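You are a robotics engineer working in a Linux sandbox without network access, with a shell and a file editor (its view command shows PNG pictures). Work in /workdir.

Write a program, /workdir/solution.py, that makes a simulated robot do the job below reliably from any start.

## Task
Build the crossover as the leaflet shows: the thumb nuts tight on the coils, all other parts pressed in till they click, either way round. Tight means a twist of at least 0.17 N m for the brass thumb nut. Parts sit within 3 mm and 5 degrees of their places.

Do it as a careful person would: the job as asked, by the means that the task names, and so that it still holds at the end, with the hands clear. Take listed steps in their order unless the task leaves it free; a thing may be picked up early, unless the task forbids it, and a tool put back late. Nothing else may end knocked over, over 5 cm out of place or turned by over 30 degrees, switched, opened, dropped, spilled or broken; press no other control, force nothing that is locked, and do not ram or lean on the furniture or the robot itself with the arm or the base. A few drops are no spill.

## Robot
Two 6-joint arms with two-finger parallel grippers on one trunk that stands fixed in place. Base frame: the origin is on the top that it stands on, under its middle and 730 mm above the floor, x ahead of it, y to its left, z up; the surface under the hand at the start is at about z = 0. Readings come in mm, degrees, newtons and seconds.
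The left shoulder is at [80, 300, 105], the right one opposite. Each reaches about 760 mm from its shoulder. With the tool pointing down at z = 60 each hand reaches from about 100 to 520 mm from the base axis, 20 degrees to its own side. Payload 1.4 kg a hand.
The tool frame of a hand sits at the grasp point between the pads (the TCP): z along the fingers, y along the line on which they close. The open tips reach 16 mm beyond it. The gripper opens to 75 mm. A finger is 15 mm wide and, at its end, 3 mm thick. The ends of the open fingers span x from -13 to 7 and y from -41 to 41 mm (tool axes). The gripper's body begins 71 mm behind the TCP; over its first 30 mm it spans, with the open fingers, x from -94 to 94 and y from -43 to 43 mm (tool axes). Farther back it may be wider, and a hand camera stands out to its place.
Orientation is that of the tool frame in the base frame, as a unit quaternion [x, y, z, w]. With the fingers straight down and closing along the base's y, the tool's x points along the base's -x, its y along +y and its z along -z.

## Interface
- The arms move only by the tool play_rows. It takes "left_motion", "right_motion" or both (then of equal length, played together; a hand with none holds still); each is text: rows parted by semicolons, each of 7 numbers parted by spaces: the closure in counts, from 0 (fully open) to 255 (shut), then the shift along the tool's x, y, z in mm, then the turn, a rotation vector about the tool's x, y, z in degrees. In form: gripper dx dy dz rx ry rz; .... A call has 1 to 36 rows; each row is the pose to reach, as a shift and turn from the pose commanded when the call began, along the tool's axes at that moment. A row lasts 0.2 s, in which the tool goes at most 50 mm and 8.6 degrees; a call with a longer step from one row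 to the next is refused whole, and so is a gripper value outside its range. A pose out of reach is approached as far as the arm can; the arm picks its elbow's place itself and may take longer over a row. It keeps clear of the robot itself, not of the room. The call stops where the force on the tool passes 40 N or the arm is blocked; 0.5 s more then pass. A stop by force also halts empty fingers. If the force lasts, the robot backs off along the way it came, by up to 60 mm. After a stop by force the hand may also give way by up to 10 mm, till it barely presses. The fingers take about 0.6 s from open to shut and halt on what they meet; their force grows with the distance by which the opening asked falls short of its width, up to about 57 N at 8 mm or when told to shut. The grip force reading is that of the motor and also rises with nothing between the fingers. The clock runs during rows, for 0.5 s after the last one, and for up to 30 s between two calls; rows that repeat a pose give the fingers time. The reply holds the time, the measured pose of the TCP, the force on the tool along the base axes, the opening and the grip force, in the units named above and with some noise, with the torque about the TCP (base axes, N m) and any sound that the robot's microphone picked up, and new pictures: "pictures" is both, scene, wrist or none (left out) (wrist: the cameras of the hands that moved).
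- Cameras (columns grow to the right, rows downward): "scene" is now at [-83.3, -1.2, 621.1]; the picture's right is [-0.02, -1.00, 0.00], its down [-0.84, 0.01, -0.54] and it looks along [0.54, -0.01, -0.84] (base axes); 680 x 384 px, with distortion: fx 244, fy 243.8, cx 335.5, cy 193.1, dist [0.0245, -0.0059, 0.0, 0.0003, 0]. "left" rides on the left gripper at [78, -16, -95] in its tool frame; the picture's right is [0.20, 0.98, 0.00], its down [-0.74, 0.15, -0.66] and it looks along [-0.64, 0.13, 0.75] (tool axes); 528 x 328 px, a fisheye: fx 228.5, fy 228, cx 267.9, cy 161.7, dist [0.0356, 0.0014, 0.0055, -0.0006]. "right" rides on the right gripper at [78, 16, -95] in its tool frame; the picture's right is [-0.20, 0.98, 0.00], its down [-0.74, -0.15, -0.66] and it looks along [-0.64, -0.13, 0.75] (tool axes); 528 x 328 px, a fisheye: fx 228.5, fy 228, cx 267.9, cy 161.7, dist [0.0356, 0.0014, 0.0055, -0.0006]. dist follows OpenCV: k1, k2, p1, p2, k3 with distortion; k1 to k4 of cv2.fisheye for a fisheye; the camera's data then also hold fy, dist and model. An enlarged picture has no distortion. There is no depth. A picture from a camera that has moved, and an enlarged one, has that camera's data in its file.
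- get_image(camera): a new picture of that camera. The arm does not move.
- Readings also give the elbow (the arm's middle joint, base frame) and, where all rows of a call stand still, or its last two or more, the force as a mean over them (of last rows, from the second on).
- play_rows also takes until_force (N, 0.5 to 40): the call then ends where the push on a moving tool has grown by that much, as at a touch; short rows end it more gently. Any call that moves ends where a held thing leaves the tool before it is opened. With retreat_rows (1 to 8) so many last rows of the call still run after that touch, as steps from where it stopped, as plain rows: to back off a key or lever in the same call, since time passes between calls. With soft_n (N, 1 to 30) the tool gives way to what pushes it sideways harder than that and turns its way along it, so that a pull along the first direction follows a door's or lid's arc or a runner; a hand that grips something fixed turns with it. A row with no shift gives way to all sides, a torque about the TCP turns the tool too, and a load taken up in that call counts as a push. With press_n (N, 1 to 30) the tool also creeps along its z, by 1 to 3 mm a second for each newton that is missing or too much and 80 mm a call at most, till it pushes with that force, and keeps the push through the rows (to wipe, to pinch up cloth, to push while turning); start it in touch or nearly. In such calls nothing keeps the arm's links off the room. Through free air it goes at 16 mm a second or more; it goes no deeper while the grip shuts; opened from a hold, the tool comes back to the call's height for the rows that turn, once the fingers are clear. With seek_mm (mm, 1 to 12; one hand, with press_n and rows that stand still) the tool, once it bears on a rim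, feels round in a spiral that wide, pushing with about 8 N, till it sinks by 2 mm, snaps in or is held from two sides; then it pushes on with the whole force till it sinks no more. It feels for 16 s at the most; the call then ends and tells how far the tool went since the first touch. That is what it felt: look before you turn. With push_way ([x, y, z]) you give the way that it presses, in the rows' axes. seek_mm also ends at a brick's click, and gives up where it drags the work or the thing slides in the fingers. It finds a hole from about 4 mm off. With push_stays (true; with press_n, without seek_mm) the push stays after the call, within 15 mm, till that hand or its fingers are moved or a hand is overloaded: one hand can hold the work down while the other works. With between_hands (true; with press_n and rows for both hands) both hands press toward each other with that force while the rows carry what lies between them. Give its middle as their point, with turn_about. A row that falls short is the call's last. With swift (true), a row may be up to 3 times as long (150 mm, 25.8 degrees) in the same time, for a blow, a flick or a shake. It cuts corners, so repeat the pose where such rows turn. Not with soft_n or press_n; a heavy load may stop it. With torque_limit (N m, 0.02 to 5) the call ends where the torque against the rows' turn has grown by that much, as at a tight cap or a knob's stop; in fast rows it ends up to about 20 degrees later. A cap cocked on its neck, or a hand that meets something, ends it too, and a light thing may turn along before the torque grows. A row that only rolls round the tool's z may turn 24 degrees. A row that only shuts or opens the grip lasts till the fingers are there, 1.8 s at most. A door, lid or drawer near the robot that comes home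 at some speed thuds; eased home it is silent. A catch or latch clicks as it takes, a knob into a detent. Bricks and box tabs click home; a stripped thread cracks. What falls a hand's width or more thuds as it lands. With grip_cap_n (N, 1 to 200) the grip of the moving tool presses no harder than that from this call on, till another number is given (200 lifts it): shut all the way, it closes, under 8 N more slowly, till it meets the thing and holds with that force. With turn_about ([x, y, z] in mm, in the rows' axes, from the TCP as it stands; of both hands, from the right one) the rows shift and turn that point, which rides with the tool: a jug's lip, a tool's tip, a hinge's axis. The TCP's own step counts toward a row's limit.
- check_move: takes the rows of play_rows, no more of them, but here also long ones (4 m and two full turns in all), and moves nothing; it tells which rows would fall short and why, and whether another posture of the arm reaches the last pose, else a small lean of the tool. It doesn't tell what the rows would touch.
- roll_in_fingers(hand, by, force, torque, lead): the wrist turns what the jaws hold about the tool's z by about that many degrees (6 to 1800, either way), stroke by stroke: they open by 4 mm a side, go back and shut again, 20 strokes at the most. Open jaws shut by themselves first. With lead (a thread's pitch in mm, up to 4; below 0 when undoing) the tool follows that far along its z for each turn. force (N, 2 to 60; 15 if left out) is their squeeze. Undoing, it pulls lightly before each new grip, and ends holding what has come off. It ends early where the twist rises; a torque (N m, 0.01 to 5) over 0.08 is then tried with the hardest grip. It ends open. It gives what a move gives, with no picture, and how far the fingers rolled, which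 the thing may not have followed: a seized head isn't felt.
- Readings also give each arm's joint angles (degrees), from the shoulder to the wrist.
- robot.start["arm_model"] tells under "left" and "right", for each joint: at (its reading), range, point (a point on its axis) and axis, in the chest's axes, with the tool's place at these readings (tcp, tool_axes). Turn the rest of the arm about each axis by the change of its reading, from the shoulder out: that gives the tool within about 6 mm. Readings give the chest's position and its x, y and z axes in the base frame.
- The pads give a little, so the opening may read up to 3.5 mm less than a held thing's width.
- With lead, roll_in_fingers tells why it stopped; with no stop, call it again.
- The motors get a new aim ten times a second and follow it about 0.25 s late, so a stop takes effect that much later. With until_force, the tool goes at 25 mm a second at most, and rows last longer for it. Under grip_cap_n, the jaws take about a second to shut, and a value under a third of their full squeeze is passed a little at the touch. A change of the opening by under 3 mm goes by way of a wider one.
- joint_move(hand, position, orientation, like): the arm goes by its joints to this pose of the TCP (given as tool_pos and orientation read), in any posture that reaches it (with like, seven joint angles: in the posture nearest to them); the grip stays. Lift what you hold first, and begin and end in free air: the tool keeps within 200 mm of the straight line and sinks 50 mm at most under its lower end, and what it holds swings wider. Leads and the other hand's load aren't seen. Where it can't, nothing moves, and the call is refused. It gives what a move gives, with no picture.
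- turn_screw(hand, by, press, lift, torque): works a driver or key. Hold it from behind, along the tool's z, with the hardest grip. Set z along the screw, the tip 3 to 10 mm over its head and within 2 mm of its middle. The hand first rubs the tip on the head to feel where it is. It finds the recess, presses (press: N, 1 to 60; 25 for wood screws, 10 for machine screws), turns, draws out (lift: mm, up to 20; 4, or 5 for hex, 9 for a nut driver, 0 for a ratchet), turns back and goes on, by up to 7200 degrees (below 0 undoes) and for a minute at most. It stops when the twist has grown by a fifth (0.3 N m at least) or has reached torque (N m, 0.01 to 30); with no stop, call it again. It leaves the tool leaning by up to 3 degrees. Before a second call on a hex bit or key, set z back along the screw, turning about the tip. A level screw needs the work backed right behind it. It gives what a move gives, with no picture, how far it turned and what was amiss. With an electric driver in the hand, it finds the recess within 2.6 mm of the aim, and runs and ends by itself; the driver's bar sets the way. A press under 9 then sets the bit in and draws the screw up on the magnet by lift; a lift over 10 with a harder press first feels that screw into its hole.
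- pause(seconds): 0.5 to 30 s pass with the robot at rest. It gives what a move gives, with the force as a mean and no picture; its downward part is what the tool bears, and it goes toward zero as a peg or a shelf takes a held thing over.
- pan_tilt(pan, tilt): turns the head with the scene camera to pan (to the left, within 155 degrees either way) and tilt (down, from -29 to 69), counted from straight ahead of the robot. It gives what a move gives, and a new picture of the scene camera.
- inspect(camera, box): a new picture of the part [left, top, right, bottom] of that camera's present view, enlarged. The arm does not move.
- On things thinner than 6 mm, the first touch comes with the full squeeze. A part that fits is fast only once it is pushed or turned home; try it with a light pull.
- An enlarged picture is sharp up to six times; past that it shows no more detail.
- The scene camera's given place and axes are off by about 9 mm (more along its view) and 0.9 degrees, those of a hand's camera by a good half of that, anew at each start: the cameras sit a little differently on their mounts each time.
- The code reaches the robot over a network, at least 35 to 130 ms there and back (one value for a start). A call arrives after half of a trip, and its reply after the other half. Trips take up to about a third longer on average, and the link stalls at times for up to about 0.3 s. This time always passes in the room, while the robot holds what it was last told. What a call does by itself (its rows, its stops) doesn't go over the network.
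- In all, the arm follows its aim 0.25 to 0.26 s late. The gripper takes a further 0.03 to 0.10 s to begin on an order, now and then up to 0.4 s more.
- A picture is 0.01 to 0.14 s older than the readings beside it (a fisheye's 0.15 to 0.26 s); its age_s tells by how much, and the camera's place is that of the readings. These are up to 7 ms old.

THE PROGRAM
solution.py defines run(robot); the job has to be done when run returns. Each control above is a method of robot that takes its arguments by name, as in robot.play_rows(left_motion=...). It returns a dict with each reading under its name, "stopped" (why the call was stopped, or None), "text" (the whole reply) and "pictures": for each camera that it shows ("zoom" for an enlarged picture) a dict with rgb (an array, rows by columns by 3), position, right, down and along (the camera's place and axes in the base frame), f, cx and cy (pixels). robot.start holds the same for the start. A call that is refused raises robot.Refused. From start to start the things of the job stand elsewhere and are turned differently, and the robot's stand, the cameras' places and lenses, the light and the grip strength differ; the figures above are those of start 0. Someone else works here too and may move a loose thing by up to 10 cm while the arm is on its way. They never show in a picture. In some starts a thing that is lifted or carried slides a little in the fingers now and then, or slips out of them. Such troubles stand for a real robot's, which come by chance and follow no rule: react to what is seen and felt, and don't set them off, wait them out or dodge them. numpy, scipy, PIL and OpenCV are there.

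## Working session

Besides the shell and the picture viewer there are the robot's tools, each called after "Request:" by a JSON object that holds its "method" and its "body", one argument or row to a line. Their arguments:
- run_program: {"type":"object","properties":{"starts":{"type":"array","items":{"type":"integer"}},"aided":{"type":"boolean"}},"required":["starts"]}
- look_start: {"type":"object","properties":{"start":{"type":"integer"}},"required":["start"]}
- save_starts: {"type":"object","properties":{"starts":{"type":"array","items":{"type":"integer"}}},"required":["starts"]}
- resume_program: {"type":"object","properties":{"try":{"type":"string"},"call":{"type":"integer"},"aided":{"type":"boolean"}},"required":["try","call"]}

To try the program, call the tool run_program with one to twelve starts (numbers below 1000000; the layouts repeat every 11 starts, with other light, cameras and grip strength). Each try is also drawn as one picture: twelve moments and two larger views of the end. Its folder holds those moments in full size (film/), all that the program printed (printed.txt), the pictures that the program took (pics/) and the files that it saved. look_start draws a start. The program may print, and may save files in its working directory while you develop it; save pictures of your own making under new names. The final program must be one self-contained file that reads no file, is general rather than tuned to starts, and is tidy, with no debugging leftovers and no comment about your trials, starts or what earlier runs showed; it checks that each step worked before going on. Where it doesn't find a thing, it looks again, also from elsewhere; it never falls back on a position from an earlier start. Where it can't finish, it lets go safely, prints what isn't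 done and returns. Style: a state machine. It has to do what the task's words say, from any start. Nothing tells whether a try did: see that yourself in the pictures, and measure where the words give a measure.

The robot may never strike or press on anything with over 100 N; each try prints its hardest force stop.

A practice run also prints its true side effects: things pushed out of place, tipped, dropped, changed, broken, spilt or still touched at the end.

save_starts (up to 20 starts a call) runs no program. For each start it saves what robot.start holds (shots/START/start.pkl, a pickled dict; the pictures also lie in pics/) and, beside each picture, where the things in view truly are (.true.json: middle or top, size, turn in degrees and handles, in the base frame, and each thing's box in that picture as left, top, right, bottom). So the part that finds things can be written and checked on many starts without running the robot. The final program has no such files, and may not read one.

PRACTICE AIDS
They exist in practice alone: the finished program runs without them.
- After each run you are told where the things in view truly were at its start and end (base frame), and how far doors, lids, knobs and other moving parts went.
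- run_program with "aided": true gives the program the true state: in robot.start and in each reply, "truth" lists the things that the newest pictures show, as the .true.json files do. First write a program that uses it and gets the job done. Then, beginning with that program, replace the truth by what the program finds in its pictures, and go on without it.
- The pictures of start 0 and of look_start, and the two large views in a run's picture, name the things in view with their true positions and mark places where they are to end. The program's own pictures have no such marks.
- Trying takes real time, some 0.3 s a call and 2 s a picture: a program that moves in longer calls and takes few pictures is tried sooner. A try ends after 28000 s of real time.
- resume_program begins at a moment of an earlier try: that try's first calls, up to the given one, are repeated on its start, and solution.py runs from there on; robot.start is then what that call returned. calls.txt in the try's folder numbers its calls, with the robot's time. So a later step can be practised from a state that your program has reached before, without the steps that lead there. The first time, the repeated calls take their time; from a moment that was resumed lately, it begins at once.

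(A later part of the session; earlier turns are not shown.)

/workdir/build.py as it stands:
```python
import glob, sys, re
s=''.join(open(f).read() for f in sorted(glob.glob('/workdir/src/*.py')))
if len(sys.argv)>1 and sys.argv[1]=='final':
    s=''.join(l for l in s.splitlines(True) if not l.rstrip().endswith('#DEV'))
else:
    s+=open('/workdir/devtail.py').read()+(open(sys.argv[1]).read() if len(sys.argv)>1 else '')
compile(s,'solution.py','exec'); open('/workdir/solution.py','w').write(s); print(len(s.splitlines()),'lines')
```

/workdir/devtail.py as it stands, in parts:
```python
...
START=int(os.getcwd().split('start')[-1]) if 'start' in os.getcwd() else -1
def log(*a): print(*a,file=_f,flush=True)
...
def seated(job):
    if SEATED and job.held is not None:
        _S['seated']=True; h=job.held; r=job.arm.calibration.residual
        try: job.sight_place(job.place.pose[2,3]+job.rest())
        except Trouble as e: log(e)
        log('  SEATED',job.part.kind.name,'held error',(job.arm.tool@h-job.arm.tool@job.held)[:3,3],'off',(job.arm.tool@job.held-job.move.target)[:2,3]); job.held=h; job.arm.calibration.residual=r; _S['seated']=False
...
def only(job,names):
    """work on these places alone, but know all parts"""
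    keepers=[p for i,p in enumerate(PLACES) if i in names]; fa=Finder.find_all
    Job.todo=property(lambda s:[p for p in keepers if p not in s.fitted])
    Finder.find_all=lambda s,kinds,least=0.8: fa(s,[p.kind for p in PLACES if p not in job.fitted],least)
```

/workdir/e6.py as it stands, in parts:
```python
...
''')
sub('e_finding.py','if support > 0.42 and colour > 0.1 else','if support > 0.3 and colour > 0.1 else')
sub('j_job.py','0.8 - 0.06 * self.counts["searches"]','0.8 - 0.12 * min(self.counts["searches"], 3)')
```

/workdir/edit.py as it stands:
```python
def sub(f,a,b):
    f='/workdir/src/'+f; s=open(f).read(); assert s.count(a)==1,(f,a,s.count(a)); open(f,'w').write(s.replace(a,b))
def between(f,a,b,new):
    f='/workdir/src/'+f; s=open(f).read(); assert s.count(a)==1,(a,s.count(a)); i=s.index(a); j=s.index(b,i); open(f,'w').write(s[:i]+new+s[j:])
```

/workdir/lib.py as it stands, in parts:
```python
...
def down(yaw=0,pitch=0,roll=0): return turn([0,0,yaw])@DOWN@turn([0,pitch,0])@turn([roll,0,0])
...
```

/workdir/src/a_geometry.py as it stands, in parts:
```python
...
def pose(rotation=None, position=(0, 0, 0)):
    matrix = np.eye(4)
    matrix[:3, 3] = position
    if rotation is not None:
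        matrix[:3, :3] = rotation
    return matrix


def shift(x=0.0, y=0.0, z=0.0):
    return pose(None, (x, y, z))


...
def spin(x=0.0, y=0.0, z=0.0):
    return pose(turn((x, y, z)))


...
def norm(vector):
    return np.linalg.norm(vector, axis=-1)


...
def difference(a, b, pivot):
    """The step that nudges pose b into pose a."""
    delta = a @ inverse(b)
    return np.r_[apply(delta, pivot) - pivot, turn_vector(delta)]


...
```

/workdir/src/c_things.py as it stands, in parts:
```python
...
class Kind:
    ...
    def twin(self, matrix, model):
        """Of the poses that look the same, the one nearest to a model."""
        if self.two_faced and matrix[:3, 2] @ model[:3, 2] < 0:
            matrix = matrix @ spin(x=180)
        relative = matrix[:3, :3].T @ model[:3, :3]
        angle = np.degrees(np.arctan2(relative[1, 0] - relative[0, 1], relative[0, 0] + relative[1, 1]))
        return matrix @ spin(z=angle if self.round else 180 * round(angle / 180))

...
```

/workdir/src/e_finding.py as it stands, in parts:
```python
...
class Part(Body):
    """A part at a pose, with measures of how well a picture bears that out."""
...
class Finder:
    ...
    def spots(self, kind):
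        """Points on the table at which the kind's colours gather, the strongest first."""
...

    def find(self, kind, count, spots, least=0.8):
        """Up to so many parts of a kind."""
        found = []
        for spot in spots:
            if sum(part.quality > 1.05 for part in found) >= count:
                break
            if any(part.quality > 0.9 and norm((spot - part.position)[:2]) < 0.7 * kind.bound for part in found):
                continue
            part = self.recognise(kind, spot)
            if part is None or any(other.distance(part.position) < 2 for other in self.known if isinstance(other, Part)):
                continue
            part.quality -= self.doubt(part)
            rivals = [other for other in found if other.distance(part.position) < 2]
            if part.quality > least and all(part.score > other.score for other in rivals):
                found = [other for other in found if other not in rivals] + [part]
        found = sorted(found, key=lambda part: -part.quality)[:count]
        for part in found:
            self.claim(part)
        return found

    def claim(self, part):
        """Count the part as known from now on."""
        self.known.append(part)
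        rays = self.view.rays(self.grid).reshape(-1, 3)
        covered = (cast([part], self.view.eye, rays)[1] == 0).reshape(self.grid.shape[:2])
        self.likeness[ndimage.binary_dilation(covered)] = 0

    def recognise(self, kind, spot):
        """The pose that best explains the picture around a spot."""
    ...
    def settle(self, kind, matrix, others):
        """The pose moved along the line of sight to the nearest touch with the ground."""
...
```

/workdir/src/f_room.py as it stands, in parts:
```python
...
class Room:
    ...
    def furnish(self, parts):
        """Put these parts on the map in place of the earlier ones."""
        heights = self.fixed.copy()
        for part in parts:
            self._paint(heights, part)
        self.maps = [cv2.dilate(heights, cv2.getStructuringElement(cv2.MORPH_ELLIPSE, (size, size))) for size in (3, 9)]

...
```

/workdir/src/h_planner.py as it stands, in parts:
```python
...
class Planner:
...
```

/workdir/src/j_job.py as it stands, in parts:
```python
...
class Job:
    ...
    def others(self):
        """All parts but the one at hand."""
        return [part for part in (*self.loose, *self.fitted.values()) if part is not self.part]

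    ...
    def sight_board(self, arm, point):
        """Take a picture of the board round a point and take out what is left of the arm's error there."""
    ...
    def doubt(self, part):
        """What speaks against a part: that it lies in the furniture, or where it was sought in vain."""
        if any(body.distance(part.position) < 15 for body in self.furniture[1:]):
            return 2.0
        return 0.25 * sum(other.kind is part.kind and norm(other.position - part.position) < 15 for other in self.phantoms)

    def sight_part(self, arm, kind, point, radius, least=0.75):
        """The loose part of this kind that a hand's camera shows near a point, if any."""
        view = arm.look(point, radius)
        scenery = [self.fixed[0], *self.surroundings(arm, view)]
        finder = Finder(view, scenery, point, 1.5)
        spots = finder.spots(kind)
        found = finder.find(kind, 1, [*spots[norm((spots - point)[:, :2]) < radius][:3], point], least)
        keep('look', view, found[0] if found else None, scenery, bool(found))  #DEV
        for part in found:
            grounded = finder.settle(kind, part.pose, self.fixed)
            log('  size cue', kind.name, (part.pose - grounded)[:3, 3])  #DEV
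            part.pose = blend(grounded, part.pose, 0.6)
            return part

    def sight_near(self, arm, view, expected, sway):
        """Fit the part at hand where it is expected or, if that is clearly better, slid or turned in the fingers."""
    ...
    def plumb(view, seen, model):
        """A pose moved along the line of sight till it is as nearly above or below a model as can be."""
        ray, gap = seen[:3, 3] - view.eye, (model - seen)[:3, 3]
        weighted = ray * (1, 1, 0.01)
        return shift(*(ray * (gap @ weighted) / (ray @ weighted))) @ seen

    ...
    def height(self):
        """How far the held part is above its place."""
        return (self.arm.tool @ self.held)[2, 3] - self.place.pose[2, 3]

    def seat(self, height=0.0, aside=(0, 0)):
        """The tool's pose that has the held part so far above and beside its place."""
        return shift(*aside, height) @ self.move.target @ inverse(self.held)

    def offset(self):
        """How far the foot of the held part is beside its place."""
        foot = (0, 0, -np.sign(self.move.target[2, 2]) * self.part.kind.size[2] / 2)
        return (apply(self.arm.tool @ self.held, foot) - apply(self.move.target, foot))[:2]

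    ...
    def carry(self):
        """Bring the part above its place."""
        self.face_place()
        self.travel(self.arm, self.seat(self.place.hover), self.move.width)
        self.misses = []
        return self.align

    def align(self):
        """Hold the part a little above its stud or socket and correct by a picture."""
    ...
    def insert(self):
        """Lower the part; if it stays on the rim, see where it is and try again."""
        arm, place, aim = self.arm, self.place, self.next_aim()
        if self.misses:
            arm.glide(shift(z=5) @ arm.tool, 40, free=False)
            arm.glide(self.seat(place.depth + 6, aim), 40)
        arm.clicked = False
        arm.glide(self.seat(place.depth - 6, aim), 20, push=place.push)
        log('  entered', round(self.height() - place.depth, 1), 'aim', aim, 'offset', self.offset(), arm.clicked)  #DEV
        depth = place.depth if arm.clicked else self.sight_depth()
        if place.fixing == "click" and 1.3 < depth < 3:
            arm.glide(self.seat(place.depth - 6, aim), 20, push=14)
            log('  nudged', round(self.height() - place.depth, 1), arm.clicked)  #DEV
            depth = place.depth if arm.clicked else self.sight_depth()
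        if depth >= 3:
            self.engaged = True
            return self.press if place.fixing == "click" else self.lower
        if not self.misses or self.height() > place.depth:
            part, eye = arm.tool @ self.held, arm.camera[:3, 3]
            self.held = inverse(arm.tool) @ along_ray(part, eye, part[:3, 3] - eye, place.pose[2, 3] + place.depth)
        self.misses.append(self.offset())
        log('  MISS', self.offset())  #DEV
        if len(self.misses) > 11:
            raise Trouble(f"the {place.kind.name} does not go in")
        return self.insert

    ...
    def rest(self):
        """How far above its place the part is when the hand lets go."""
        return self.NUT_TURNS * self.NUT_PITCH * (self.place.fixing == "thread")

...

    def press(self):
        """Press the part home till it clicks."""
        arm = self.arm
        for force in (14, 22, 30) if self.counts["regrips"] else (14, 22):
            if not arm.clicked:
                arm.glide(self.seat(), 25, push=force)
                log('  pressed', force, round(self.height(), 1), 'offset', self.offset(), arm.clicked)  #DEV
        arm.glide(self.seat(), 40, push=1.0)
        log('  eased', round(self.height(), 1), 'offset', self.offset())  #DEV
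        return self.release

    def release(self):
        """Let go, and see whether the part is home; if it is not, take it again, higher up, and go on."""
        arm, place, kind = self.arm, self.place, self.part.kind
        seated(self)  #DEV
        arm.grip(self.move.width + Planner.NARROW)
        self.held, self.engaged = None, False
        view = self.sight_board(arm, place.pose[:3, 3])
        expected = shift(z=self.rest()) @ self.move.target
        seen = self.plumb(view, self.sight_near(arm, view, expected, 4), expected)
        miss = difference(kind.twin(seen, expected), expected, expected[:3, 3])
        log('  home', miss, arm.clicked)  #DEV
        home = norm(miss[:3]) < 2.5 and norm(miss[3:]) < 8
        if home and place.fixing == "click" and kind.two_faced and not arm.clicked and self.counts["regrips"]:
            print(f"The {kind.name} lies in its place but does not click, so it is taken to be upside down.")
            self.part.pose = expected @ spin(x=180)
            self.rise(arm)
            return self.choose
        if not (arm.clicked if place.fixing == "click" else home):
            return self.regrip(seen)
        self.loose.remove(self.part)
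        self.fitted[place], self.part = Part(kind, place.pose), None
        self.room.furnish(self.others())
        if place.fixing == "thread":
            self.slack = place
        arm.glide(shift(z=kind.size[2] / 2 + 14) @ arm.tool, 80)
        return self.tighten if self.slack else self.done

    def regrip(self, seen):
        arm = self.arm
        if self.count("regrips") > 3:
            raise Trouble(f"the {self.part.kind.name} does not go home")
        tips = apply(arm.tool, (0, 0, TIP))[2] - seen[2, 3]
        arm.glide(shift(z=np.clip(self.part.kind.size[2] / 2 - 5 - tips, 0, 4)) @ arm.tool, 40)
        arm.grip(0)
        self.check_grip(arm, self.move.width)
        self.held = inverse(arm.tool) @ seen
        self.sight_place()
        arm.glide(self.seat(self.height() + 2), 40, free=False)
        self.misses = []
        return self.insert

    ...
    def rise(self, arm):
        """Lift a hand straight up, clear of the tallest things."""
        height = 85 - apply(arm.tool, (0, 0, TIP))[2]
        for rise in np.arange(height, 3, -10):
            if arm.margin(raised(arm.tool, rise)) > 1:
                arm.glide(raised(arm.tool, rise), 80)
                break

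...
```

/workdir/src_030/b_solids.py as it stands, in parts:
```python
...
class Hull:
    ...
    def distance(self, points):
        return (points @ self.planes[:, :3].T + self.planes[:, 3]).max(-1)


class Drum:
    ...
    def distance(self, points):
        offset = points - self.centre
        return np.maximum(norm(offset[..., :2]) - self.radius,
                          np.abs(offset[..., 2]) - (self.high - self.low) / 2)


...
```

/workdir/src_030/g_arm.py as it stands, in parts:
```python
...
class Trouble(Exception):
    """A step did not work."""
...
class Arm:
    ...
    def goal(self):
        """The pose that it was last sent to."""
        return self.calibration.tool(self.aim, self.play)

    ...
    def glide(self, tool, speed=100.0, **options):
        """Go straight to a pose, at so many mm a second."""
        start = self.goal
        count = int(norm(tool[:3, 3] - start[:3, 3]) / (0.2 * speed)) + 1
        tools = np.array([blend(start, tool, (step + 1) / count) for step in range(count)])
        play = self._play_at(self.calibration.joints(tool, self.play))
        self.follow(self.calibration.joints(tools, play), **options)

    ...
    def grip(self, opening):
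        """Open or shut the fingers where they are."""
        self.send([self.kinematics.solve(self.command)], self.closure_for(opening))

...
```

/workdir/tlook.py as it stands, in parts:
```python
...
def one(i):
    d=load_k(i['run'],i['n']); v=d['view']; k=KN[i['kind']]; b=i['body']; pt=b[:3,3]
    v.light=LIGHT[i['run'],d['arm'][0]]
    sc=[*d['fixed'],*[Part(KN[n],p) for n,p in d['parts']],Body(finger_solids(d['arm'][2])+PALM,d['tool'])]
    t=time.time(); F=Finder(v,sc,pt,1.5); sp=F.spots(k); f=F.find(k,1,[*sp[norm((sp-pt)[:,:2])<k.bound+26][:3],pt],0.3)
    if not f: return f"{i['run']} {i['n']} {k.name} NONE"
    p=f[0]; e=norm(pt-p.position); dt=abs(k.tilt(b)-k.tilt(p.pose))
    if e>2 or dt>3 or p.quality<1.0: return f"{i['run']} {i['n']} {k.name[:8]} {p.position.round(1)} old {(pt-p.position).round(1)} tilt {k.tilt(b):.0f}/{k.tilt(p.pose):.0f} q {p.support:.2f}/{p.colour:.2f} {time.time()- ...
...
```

View /workdir/v/m.png

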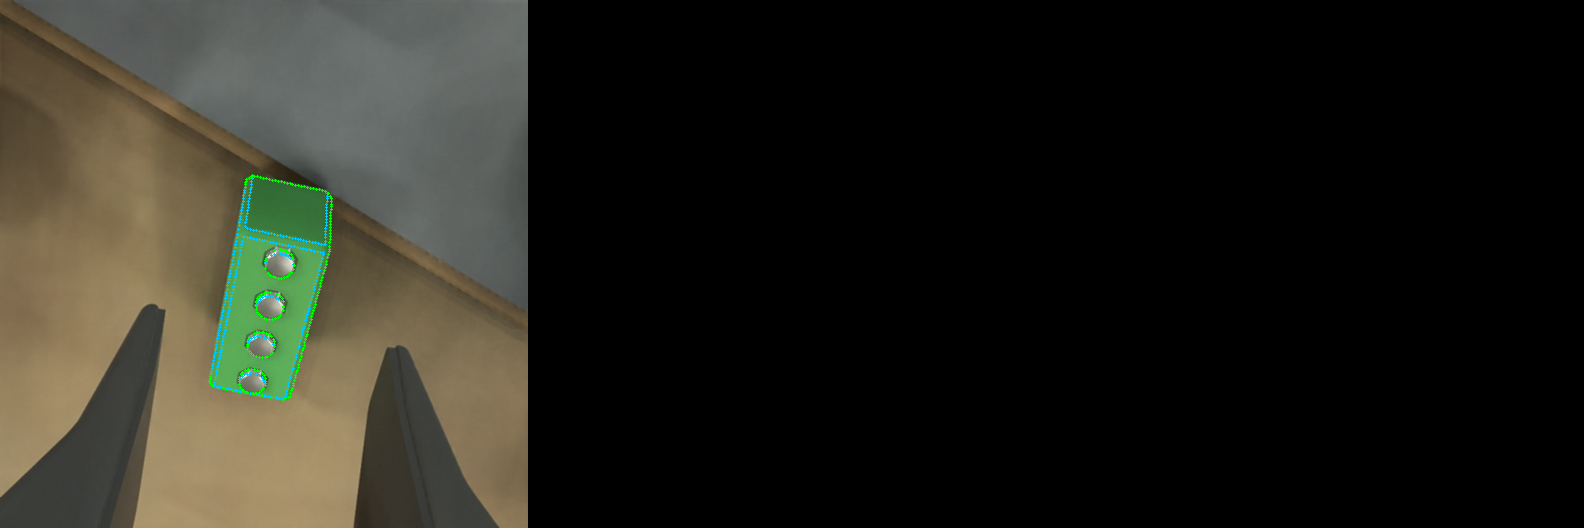

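```bash
cd /workdir && cat > e7.py <<'E'
from edit import *
F='e_finding.py'
between(F,'    def find(self, kind','    def claim(','''    def find(self, kind, count, spots, least):
        """Up to so many parts of a kind."""
        found = []
        for spot in spots:
            if sum(part.quality > 1.1 for part in found) >= count:
                break
            if all(norm((spot - part.position)[:2]) > 0.7 * kind.bound for part in found):
                found += self.best(kind, [spot], least, found)
        found = sorted(found, key=lambda part: -part.quality)[:count]
        for part in found:
            self.claim(part)
        return found

    def best(self, kind, spots, least, taken=()):
        """The best part at any of these spots that is none of the known ones, in a list that may be empty."""
        taken = [*taken, *(body for body in self.known if isinstance(body, Part))]
        parts = [part for part in (self.recognise(kind, spot) for spot in spots)
                 if part and all(other.distance(part.position) > 2 for other in taken)]
        for part in parts:
            part.quality -= self.doubt(part)
        return sorted((part for part in parts if part.quality > least), key=lambda part: part.score)[-1:]

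''')
sub('j_job.py','''finder.find(kind, 1, [*spots[norm((spots - point)[:, :2]) < radius][:3], point], least)''','''finder.best(kind, [point, *spots[norm((spots - point)[:, :2]) < radius][:2]], least)''')
E
python e7.py; sed -i 's/f=F.find(k,1,\[\*sp\[norm((sp-pt)\[:,:2\])<k.bound+26\]\[:3\],pt\],0.3)/f=F.best(k,[pt+(3,-2,1),*sp[norm((sp-pt)[:,:2])<k.bound+26][:2]],0.3)/' tlook.py; export OMP_NUM_THREADS=1; python tlook.py 024 025 | grep -v -e "024.*fuse" -e " co "
cat > cfg_tilt.py <<'E'
VERBOSE=False; SEATED=False
def setup(job):
    idx,ang={23:(10,4),34:(10,7),45:(10,10),56:(6,5)}[START]
    only(job,[idx])
    sn=Job.sight_near; st=dict(on=False)
    def truth(tag):
        r=job.robot.get_image(camera=job.arm.hand); k=job.place.kind.name
        log('TRUTH',tag,[(t['centre'],t['tilt'],t['yaw'],t['foot_top_z']) for t in r['truth'] if k in t['name'] and norm(np.array(t['centre'][:2])-(357,65)-job.place.at)<12],job.arm.clicked)
    fp=Job.face_place
    def face(s):
        fp(s); t=s.move.target; s.move.target=t@spin(y=ang)
    Job.face_place=face
    rel=Job.release
    def release(s):
        arm=s.arm; truth('before release'); arm.grip(s.move.width+6); truth('open'); clicked=arm.clicked; arm.clicked=False
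        view=s.sight_board(arm,s.place.pose[:3,3]); held=s.held; s.held=None; s.sight_near(arm,view,s.place.kind.twin(s.place.pose,s.move.target),4)
        top=s.place.pose[2,3]+s.part.kind.size[2]/2
        tool=pose(align(arm.tool[:3,2],-Z)@arm.tool[:3,:3],(*s.place.at,top+TIP))
        arm.glide(shift(z=25)@arm.tool); arm.grip(4); arm.settle(shift(z=8)@tool,1.0)
        for f in (8,16,24):
            arm.glide(tool,20,push=f); truth(f'pressed {f}'); arm.glide(shift(z=6)@tool,40,free=False); truth('lifted')
        arm.glide(shift(z=30)@tool); return None
    Job.release=release
E
python build.py cfg_tilt.py
```

```text
104
024_start0 58 terminal [  38.  -314.5   -1.8] old [ 1.  -0.2 -1.8] tilt 0/0 q 0.88/0.99 1.9s
024_start3 16 resistor [  15.4 -266.9   -3.2] old [-3.6  2.6  4.7] tilt 3/0 q 0.91/0.96 1.1s
024_start5 16 resistor [  35.4 -216.6   -3.1] old [ 0.1 -1.5 -3.2] tilt 1/0 q 0.88/0.94 0.9s
024_start5 58 black ca [-178.4 -184.7   -6.1] old [ 3.6 -2.   6.4] tilt 5/0 q 0.80/0.87 2.0s
024_start9 57 red capa [-194.2  -41.2  -10.5] old [1.  0.2 1.7] tilt 89/90 q 0.87/0.98 1.3s
024_start9 64 red capa [ -71.5 -178.6    5.9] old [-1.1 -0.4  1.7] tilt 2/0 q 0.80/0.94 2.3s
025_start10 42 medium c [ 61.8 231.    1.3] old [-0.4  1.2 -1.6] tilt 0/0 q 0.96/0.94 0.8s
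025_start10 162 fuse [-203.8 -169.4  -10.5] old [0.5 0.1 1.8] tilt 10/0 q 0.85/1.00 1.7s
025_start6 29 medium c [ 94.1 331.4   1.8] old [-0.7  1.2 -1.6] tilt 0/0 q 0.95/0.94 1.4s
025_start6 75 thumb nu [-42.9 319.7  -2.7] old [-1.4  0.8  3.8] tilt 0/0 q 0.79/0.88 1.0s
025_start7 105 thumb nu [208.4 260.  -12.3] old [-1.5 -1.   1.1] tilt 180/180 q 0.80/0.68 1.1s
025_start7 136 thumb nu [  7.8 -48.2  14.3] old [-0.2  0.2  0.2] tilt 95/94 q 0.69/0.19 3.2s
025_start8 29 medium c [ -1.1 294.6   1.3] old [ 1.4 -0.3 -1.6] tilt 0/0 q 0.96/0.93 0.9s
025_start8 63 thumb nu [-175.   -26.3  -12.3] old [ 1.2  0.2 -2.5] tilt 0/8 q 0.78/0.99 2.5s
025_start8 81 thumb nu [ 80.6 357.   -4.6] old [-1.1  0.3  4.3] tilt 0/0 q 0.85/0.92 2.2s
2376 lines
```

Request:
{"method": "run_program", "body": {
  "starts": [23,34,45,56],
  "aided": true
}}

```text
start 23: the program ran to its end; ended at 155 s after 85 calls; force stops 0; side effects: none; picture: runs/031_start23/film.png
truly, at the start (base frame, mm): large copper coil middle [482.0, 215.0, 26.0], turned 90.0 degrees; medium copper coil middle [542.0, 319.0, 19.0], turned -158.0 degrees; small copper coil middle [171.0, 127.0, 16.0], turned 177.0 degrees; brass thumb nut middle [194.0, 251.0, 21.0], turned 165.0 degrees; brass thumb nut middle [238.0, 171.0, 21.0], turned 163.0 degrees; ceramic resistor middle [220.0, 11.0, 20.0], turned -52.0 degrees; ceramic resistor middle [465.0, -16.0, 20.0], turned -165.0 degrees; green terminal block middle [168.0, -95.0, 10.0], turned 158.0 degrees; green terminal block middle [248.0, -271.0, 21.0], turned -175.0 degrees; orange blade fuse middle [518.0, -264.0, 22.0], turned 127.0 degrees; yellow can capacitor middle [339.0, -275.0, 34.0], turned 177.0 degrees; blue can capacitor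 middle [510.0, -326.0, 20.0], turned -175.0 degrees; red can capacitor middle [411.0, -192.0, 29.0], turned -112.0 degrees; black can capacitor middle [424.0, -265.0, 26.0], turned -38.0 degrees; circuit board middle [357.0, 65.0, 38.0], turned -90.0 degrees; crossover kit board middle [357.0, 65.0, 10.0], turned -90.0 degrees
truly, at the end (base frame, mm): large copper coil middle [482.0, 215.0, 26.0], turned 90.0 degrees; medium copper coil middle [542.0, 319.0, 19.0], turned -158.0 degrees; small copper coil middle [171.0, 127.0, 16.0], turned 177.0 degrees; brass thumb nut middle [194.0, 251.0, 21.0], turned 165.0 degrees; brass thumb nut middle [238.0, 171.0, 21.0], turned 163.0 degrees; brass thumb nut middle [533.0, 432.0, 11.0], turned 111.0 degrees; ceramic resistor middle [220.0, 11.0, 20.0], turned -52.0 degrees; ceramic resistor middle [465.0, -16.0, 20.0], turned -165.0 degrees; green terminal block middle [168.0, -95.0, 10.0], turned 158.0 degrees; green terminal block middle [248.0, -271.0, 21.0], turned -175.0 degrees; orange blade fuse middle [405.0, -47.0, 33.0], turned 90.0 degrees; yellow can capacitor middle [339.0, -275.0, 34.0], turned 177.0 degrees; blue can capacitor middle [510.0, -326.0, 20.0], turned -175.0 degrees; red can capacitor middle [411.0, -192.0, 29.0], turned -112.0 degrees; black can capacitor middle [424.0, -265.0, 26.0], turned -38.0 degrees; circuit board middle [357.0, 65.0, 38.0], turned -90.0 degrees
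truly, parts that move: flight case left latch turns from 0 (shut) to 70 (open) degrees: 0 at the start, 0 to 0 on the way, 0 at the end
Not done: the fuse at (48, -112) is not fitted.

start 34: the program ran to its end; ended at 146 s after 81 calls; force stops 0; side effects: none; picture: runs/031_start34/film.png
truly, at the start (base frame, mm): large copper coil middle [482.0, 215.0, 26.0], turned 90.0 degrees; medium copper coil middle [542.0, 319.0, 19.0], turned -158.0 degrees; small copper coil middle [171.0, 127.0, 16.0], turned 177.0 degrees; brass thumb nut middle [194.0, 251.0, 21.0], turned 165.0 degrees; brass thumb nut middle [238.0, 171.0, 21.0], turned 163.0 degrees; ceramic resistor middle [220.0, 11.0, 20.0], turned -52.0 degrees; ceramic resistor middle [465.0, -16.0, 20.0], turned -165.0 degrees; green terminal block middle [168.0, -95.0, 10.0], turned 158.0 degrees; green terminal block middle [248.0, -271.0, 21.0], turned -175.0 degrees; orange blade fuse middle [518.0, -264.0, 22.0], turned 127.0 degrees; yellow can capacitor middle [339.0, -275.0, 34.0], turned 177.0 degrees; blue can capacitor middle [510.0, -326.0, 20.0], turned -175.0 degrees; red can capacitor middle [411.0, -192.0, 29.0], turned -112.0 degrees; black can capacitor middle [424.0, -265.0, 26.0], turned -38.0 degrees; circuit board middle [357.0, 65.0, 38.0], turned -90.0 degrees; crossover kit board middle [357.0, 65.0, 10.0], turned -90.0 degrees
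truly, at the end (base frame, mm): large copper coil middle [482.0, 215.0, 26.0], turned 90.0 degrees; medium copper coil middle [542.0, 319.0, 19.0], turned -158.0 degrees; small copper coil middle [171.0, 127.0, 16.0], turned 177.0 degrees; brass thumb nut middle [194.0, 251.0, 21.0], turned 165.0 degrees; brass thumb nut middle [238.0, 171.0, 21.0], turned 163.0 degrees; brass thumb nut middle [533.0, 432.0, 11.0], turned 111.0 degrees; ceramic resistor middle [220.0, 11.0, 20.0], turned -52.0 degrees; ceramic resistor middle [465.0, -16.0, 20.0], turned -165.0 degrees; green terminal block middle [168.0, -95.0, 10.0], turned 158.0 degrees; green terminal block middle [248.0, -271.0, 21.0], turned -175.0 degrees; orange blade fuse middle [405.0, -47.0, 33.0], turned 90.0 degrees; yellow can capacitor middle [339.0, -275.0, 34.0], turned 177.0 degrees; blue can capacitor middle [510.0, -326.0, 20.0], turned -175.0 degrees; red can capacitor middle [411.0, -192.0, 29.0], turned -112.0 degrees; black can capacitor middle [424.0, -265.0, 26.0], turned -38.0 degrees; circuit board middle [357.0, 65.0, 38.0], turned -90.0 degrees
truly, parts that move: flight case left latch turns from 0 (shut) to 70 (open) degrees: 0 at the start, 0 to 0 on the way, 0 at the end; cable reeler crank turns from 0 (shut) to 360 (open) degrees: 0 at the start, 0 to 0 on the way, 0 at the end
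Not done: the fuse at (48, -112) is not fitted.

start 45: the program ran to its end; ended at 163 s after 88 calls; force stops 0; side effects: none; picture: runs/031_start45/film.png
truly, at the start (base frame, mm): large copper coil middle [482.0, 215.0, 26.0], turned 90.0 degrees; medium copper coil middle [542.0, 319.0, 19.0], turned -158.0 degrees; small copper coil middle [171.0, 127.0, 16.0], turned 177.0 degrees; brass thumb nut middle [194.0, 251.0, 21.0], turned 165.0 degrees; brass thumb nut middle [238.0, 171.0, 21.0], turned 163.0 degrees; ceramic resistor middle [220.0, 11.0, 20.0], turned -52.0 degrees; ceramic resistor middle [465.0, -16.0, 20.0], turned -165.0 degrees; green terminal block middle [168.0, -95.0, 10.0], turned 158.0 degrees; green terminal block middle [248.0, -271.0, 21.0], turned -175.0 degrees; orange blade fuse middle [518.0, -264.0, 22.0], turned 127.0 degrees; yellow can capacitor middle [339.0, -275.0, 34.0], turned 177.0 degrees; blue can capacitor middle [510.0, -326.0, 20.0], turned -175.0 degrees; red can capacitor middle [411.0, -192.0, 29.0], turned -112.0 degrees; black can capacitor middle [424.0, -265.0, 26.0], turned -38.0 degrees; circuit board middle [357.0, 65.0, 38.0], turned -90.0 degrees; crossover kit board middle [357.0, 65.0, 10.0], turned -90.0 degrees
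truly, at the end (base frame, mm): large copper coil middle [482.0, 215.0, 26.0], turned 90.0 degrees; medium copper coil middle [542.0, 319.0, 19.0], turned -158.0 degrees; small copper coil middle [171.0, 127.0, 16.0], turned 177.0 degrees; brass thumb nut middle [194.0, 251.0, 21.0], turned 165.0 degrees; brass thumb nut middle [238.0, 171.0, 21.0], turned 163.0 degrees; brass thumb nut middle [533.0, 432.0, 11.0], turned 111.0 degrees; ceramic resistor middle [220.0, 11.0, 20.0], turned -52.0 degrees; ceramic resistor middle [465.0, -16.0, 20.0], turned -165.0 degrees; green terminal block middle [168.0, -95.0, 10.0], turned 158.0 degrees; green terminal block middle [248.0, -271.0, 21.0], turned -175.0 degrees; orange blade fuse middle [404.0, -48.0, 33.0], turned 90.0 degrees; yellow can capacitor middle [339.0, -275.0, 34.0], turned 177.0 degrees; blue can capacitor middle [510.0, -326.0, 20.0], turned -175.0 degrees; red can capacitor middle [411.0, -192.0, 29.0], turned -112.0 degrees; black can capacitor middle [424.0, -265.0, 26.0], turned -38.0 degrees; circuit board middle [357.0, 64.0, 38.0], turned -90.0 degrees
truly, parts that move: flight case left latch turns from 0 (shut) to 70 (open) degrees: 0 at the start, 0 to 0 on the way, 0 at the end; cable reeler crank turns from 0 (shut) to 360 (open) degrees: 0 at the start, 0 to 0 on the way, 0 at the end
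Not done: the fuse at (48, -112) is not fitted.

start 56: the program ran to its end; ended at 156 s after 83 calls; force stops 0; side effects: none; picture: runs/031_start56/film.png
truly, at the start (base frame, mm): large copper coil middle [482.0, 215.0, 26.0], turned 90.0 degrees; medium copper coil middle [542.0, 319.0, 19.0], turned -158.0 degrees; small copper coil middle [171.0, 127.0, 16.0], turned 177.0 degrees; brass thumb nut middle [194.0, 251.0, 21.0], turned 165.0 degrees; brass thumb nut middle [238.0, 171.0, 21.0], turned 163.0 degrees; ceramic resistor middle [220.0, 11.0, 20.0], turned -52.0 degrees; ceramic resistor middle [465.0, -16.0, 20.0], turned -165.0 degrees; green terminal block middle [168.0, -95.0, 10.0], turned 158.0 degrees; green terminal block middle [248.0, -271.0, 21.0], turned -175.0 degrees; orange blade fuse middle [518.0, -264.0, 22.0], turned 127.0 degrees; yellow can capacitor middle [339.0, -275.0, 34.0], turned 177.0 degrees; blue can capacitor middle [510.0, -326.0, 20.0], turned -175.0 degrees; red can capacitor middle [411.0, -192.0, 29.0], turned -112.0 degrees; black can capacitor middle [424.0, -265.0, 26.0], turned -38.0 degrees; circuit board middle [357.0, 65.0, 38.0], turned -90.0 degrees; crossover kit board middle [357.0, 65.0, 10.0], turned -90.0 degrees
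truly, at the end (base frame, mm): large copper coil middle [482.0, 215.0, 26.0], turned 90.0 degrees; medium copper coil middle [542.0, 319.0, 19.0], turned -158.0 degrees; small copper coil middle [171.0, 127.0, 16.0], turned 177.0 degrees; brass thumb nut middle [194.0, 251.0, 21.0], turned 165.0 degrees; brass thumb nut middle [238.0, 171.0, 21.0], turned 163.0 degrees; brass thumb nut middle [533.0, 432.0, 11.0], turned 111.0 degrees; ceramic resistor middle [317.0, -7.0, 31.0], turned -89.0 degrees; ceramic resistor middle [465.0, -16.0, 20.0], turned -165.0 degrees; green terminal block middle [168.0, -95.0, 10.0], turned 158.0 degrees; green terminal block middle [248.0, -271.0, 21.0], turned -175.0 degrees; orange blade fuse middle [518.0, -264.0, 22.0], turned 127.0 degrees; yellow can capacitor middle [339.0, -275.0, 34.0], turned 177.0 degrees; blue can capacitor middle [510.0, -326.0, 20.0], turned -175.0 degrees; red can capacitor middle [411.0, -192.0, 29.0], turned -112.0 degrees; black can capacitor middle [424.0, -265.0, 26.0], turned -38.0 degrees; circuit board middle [357.0, 65.0, 38.0], turned -90.0 degrees
truly, parts that move: flight case left latch turns from 0 (shut) to 70 (open) degrees: 0 at the start, 0 to 0 on the way, 0 at the end; cable reeler crank turns from 0 (shut) to 360 (open) degrees: 0 at the start, 0 to 0 on the way, 0 at the end
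Not done: the resistor at (-40, -72) is not fitted.
```

```bash
cd /workdir && for k in 23 34 45 56; do echo == $k; sed -n '/\[insert\]/,$p' runs/031_start$k/log.txt | grep -e TRUTH -e entered -e nudged -e pressed -e snap -e near -e TROUBLE -e MISS | sed -e 's/  */ /g' | cut -c1-150; done
```

```text
== 23
 entered -4.6 aim [0. 0.] offset [ 0.18 -0.05] False
 near ['0.84/36', '0.84/36', '0.84/35'] moved [ 1.36 0.29 -1.86] turned [ 0.32 0.86 -0.07] #25
 ! {'heard': 'snap'}
 nudged -6.9 True
TRUTH before release [([405.0, -47.0, 34.0], 5, 90.0, [21.0, 46.0])] True
TRUTH open [([405.0, -47.0, 34.0], 4, 90.0, [22.0, 46.0])] True
 near ['0.82/48', '0.81/47', '0.85/44'] moved [ 0.39 0.65 -1.26] turned [ 3.35 -0.77 -0.34] #27
TRUTH pressed 8 [([405.0, -47.0, 33.0], 1, 90.0, [22.0, 44.0])] False
TRUTH lifted [([405.0, -47.0, 33.0], 1, 90.0, [22.0, 44.0])] False
TRUTH pressed 16 [([405.0, -47.0, 33.0], 1, 90.0, [22.0, 44.0])] False
TRUTH lifted [([405.0, -47.0, 33.0], 0, 90.0, [22.0, 44.0])] False
TRUTH pressed 24 [([405.0, -47.0, 32.0], 0, 90.0, [21.0, 43.0])] False
TRUTH lifted [([405.0, -47.0, 33.0], 0, 90.0, [22.0, 44.0])] False
== 34
 entered -1.8 aim [0. 0.] offset [-0.47 1.62] False
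 near ['0.79/13', '0.79/13', '0.81/20'] moved [-0.93 -0.46 1.3 ] turned [ 0.34 -1.95 0.15] #23
 ! {'heard': 'snap'}
 nudged -5.5 True
TRUTH before release [([405.0, -47.0, 34.0], 6, 90.0, [21.0, 47.0])] True
TRUTH open [([405.0, -47.0, 34.0], 6, 90.0, [22.0, 47.0])] True
 near ['0.59/-4', '0.59/-4', '0.82/35'] moved [ 0.51 1.21 -1.5 ] turned [ 5.93 -0.72 -1.26] TURNED #25
TRUTH pressed 8 [([405.0, -47.0, 33.0], 1, 90.0, [22.0, 44.0])] False
TRUTH lifted [([405.0, -47.0, 33.0], 1, 90.0, [22.0, 44.0])] False
TRUTH pressed 16 [([405.0, -47.0, 33.0], 0, 90.0, [22.0, 44.0])] False
TRUTH lifted [([405.0, -47.0, 33.0], 0, 90.0, [22.0, 44.0])] False
TRUTH pressed 24 [([405.0, -47.0, 32.0], 0, 90.0, [21.0, 44.0])] False
TRUTH lifted [([405.0, -47.0, 33.0], 0, 90.0, [22.0, 44.0])] False
== 45
 entered -3.6 aim [0. 0.] offset [-0.3 -0.65] False
 near ['0.86/39', '0.86/39', '0.83/29'] moved [ 0.42 0.13 -0.6 ] turned [ 0.11 -2.62 0.18] #24
 nudged -6.4 False
 near ['0.83/31', '0.83/31', '0.80/25'] moved [-0.38 -0.93 0.61] turned [-0.5 -2.81 -0.15] #26
 pressed 14 1.4 offset [-0.58 0.53] False
 pressed 22 0.8 offset [-1.99 1.36] False
TRUTH before release [([404.0, -46.0, 35.0], 9, 90.0, [21.0, 48.0])] False
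TRUTH open [([404.0, -46.0, 35.0], 9, 90.0, [22.0, 48.0])] False
 near ['0.53/-13', '0.53/-13', '0.85/45'] moved [ 0.61 1.73 -2.09] turned [ 9.21 -2.9 -1.29] TURNED #28
 ! {'heard': 'snap'}
TRUTH pressed 8 [([404.0, -48.0, 33.0], 0, 90.0, [22.0, 44.0])] True
TRUTH lifted [([404.0, -48.0, 33.0], 0, 90.0, [22.0, 44.0])] True
TRUTH pressed 16 [([404.0, -48.0, 33.0], 0, 90.0, [22.0, 44.0])] True
TRUTH lifted [([404.0, -48.0, 33.0], 0, 90.0, [22.0, 44.0])] True
TRUTH pressed 24 [([404.0, -48.0, 32.0], 0, 90.0, [21.0, 43.0])] True
TRUTH lifted [([404.0, -48.0, 33.0], 0, 90.0, [22.0, 44.0])] True
== 56
 entered -5.8 aim [0. 0.] offset [0.52 0.31] False
 near ['0.79/48', '0.79/48', '0.79/48'] moved [ 0.19 0.03 -0.3 ] turned [0.12 0.35 0.19] #25
 pressed 14 0.3 offset [1.99 0.08] False
 pressed 22 -0.9 offset [ 2.13 -0.12] False
TRUTH before release [([318.0, -7.0, 32.0], 4, -90.0, [22.0, 42.0])] False
TRUTH open [([317.0, -7.0, 32.0], 0, -89.0, [23.0, 40.0])] False
 near ['0.86/70', '0.84/69', '0.83/69'] moved [ 0.43 0.16 -1.6 ] turned [ 0.23 0.78 -0.39] #27
 ! {'heard': 'snap'}
TRUTH pressed 8 [([317.0, -7.0, 31.0], 0, -89.0, [22.0, 39.0])] True
TRUTH lifted [([317.0, -7.0, 31.0], 0, -89.0, [22.0, 39.0])] True
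TRUTH pressed 16 [([317.0, -7.0, 31.0], 0, -89.0, [22.0, 39.0])] True
TRUTH lifted [([317.0, -7.0, 31.0], 0, -89.0, [22.0, 39.0])] True
TRUTH pressed 24 [([317.0, -7.0, 31.0], 0, -89.0, [22.0, 39.0])] True
TRUTH lifted [([317.0, -7.0, 31.0], 0, -89.0, [22.0, 39.0])] True
```

```bash
cd /workdir && cat > e8.py <<'E'
from edit import *
J='j_job.py'
between(J,'    def press(self):','    def regrip(','''    def press(self):
        """Press the held part into its socket."""
        arm = self.arm
        if not arm.clicked:
            arm.glide(self.seat(), 25, push=14)
            log('  pressed', round(self.height(), 1), 'offset', self.offset(), arm.clicked)  #DEV
        arm.glide(self.seat(), 40, push=1.0)
        return self.release

    def release(self):
        """Let go, and see whether the part is in; if it is not, take it again, higher up, and go on."""
        arm, place, kind = self.arm, self.place, self.part.kind
        seated(self)  #DEV
        arm.grip(self.move.width + Planner.NARROW)
        self.held, self.engaged = None, False
        view = self.sight_board(arm, place.pose[:3, 3])
        self.part.pose = expected = shift(z=self.rest()) @ self.move.target
        seen = self.plumb(view, self.sight_near(arm, view, expected, 4), expected)
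        miss = difference(kind.twin(seen, expected), expected, expected[:3, 3])
        log('  home', miss, arm.clicked)  #DEV
        limit = 4.0 if place.fixing == "click" else 2.5
        if not arm.clicked and (norm(miss[:3]) > limit or norm(miss[3:]) > 3 * limit):
            return self.regrip(seen)
        arm.glide(shift(z=kind.size[2] / 2 + 14) @ arm.tool, 80)
        return self.thumb if place.fixing == "click" else self.placed

    def thumb(self):
        """Press on the part's top with the fingertips, which sets it level and clicks it home."""
        arm, kind = self.arm, self.part.kind
        top = self.place.pose[:3, 3] + kind.size[2] / 2 * Z
        tool = pose(arm.goal[:3, :3], top) @ shift(z=-TIP)
        arm.grip(3)
        arm.settle(shift(z=7) @ tool, 1.2, 60)
        for force in (12, 24):
            arm.glide(tool, 25, push=force)
            log('  thumb', force, (arm.tool - tool)[:3, 3], arm.clicked)  #DEV
            if arm.clicked:
                break
        left = (arm.tool - tool)[2, 3]
        arm.glide(shift(z=20) @ tool, 60)
        if arm.clicked:
            return self.placed
        if not kind.two_faced or left > 2.5:
            raise Trouble(f"the {kind.name} does not click")
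        print(f"The {kind.name} lies in its place but does not click, so it is taken to be upside down.")
        self.part.pose = self.part.pose @ spin(x=180)
        self.rise(arm)
        return self.choose

    def placed(self):
        """Count the part as fitted."""
        self.loose.remove(self.part)
        self.fitted[self.place], self.part = Part(self.place.kind, self.place.pose), None
        self.room.furnish(self.others())
        if self.place.fixing == "thread":
            self.slack = self.place
        return self.tighten if self.slack else self.done

''')
sub(J,'''        arm.clicked = False
        arm.glide(self.seat(place.depth - 6, aim), 20, push=place.push)''','''        arm.glide(self.seat(place.depth - 6, aim), 20, push=place.push)''')
sub(J,'''        self.misses = []
        return self.align
''','''        self.misses, self.arm.clicked = [], False
        return self.align
''')
E
python e8.py; python build.py cfg.py
```

```text
2373 lines
```

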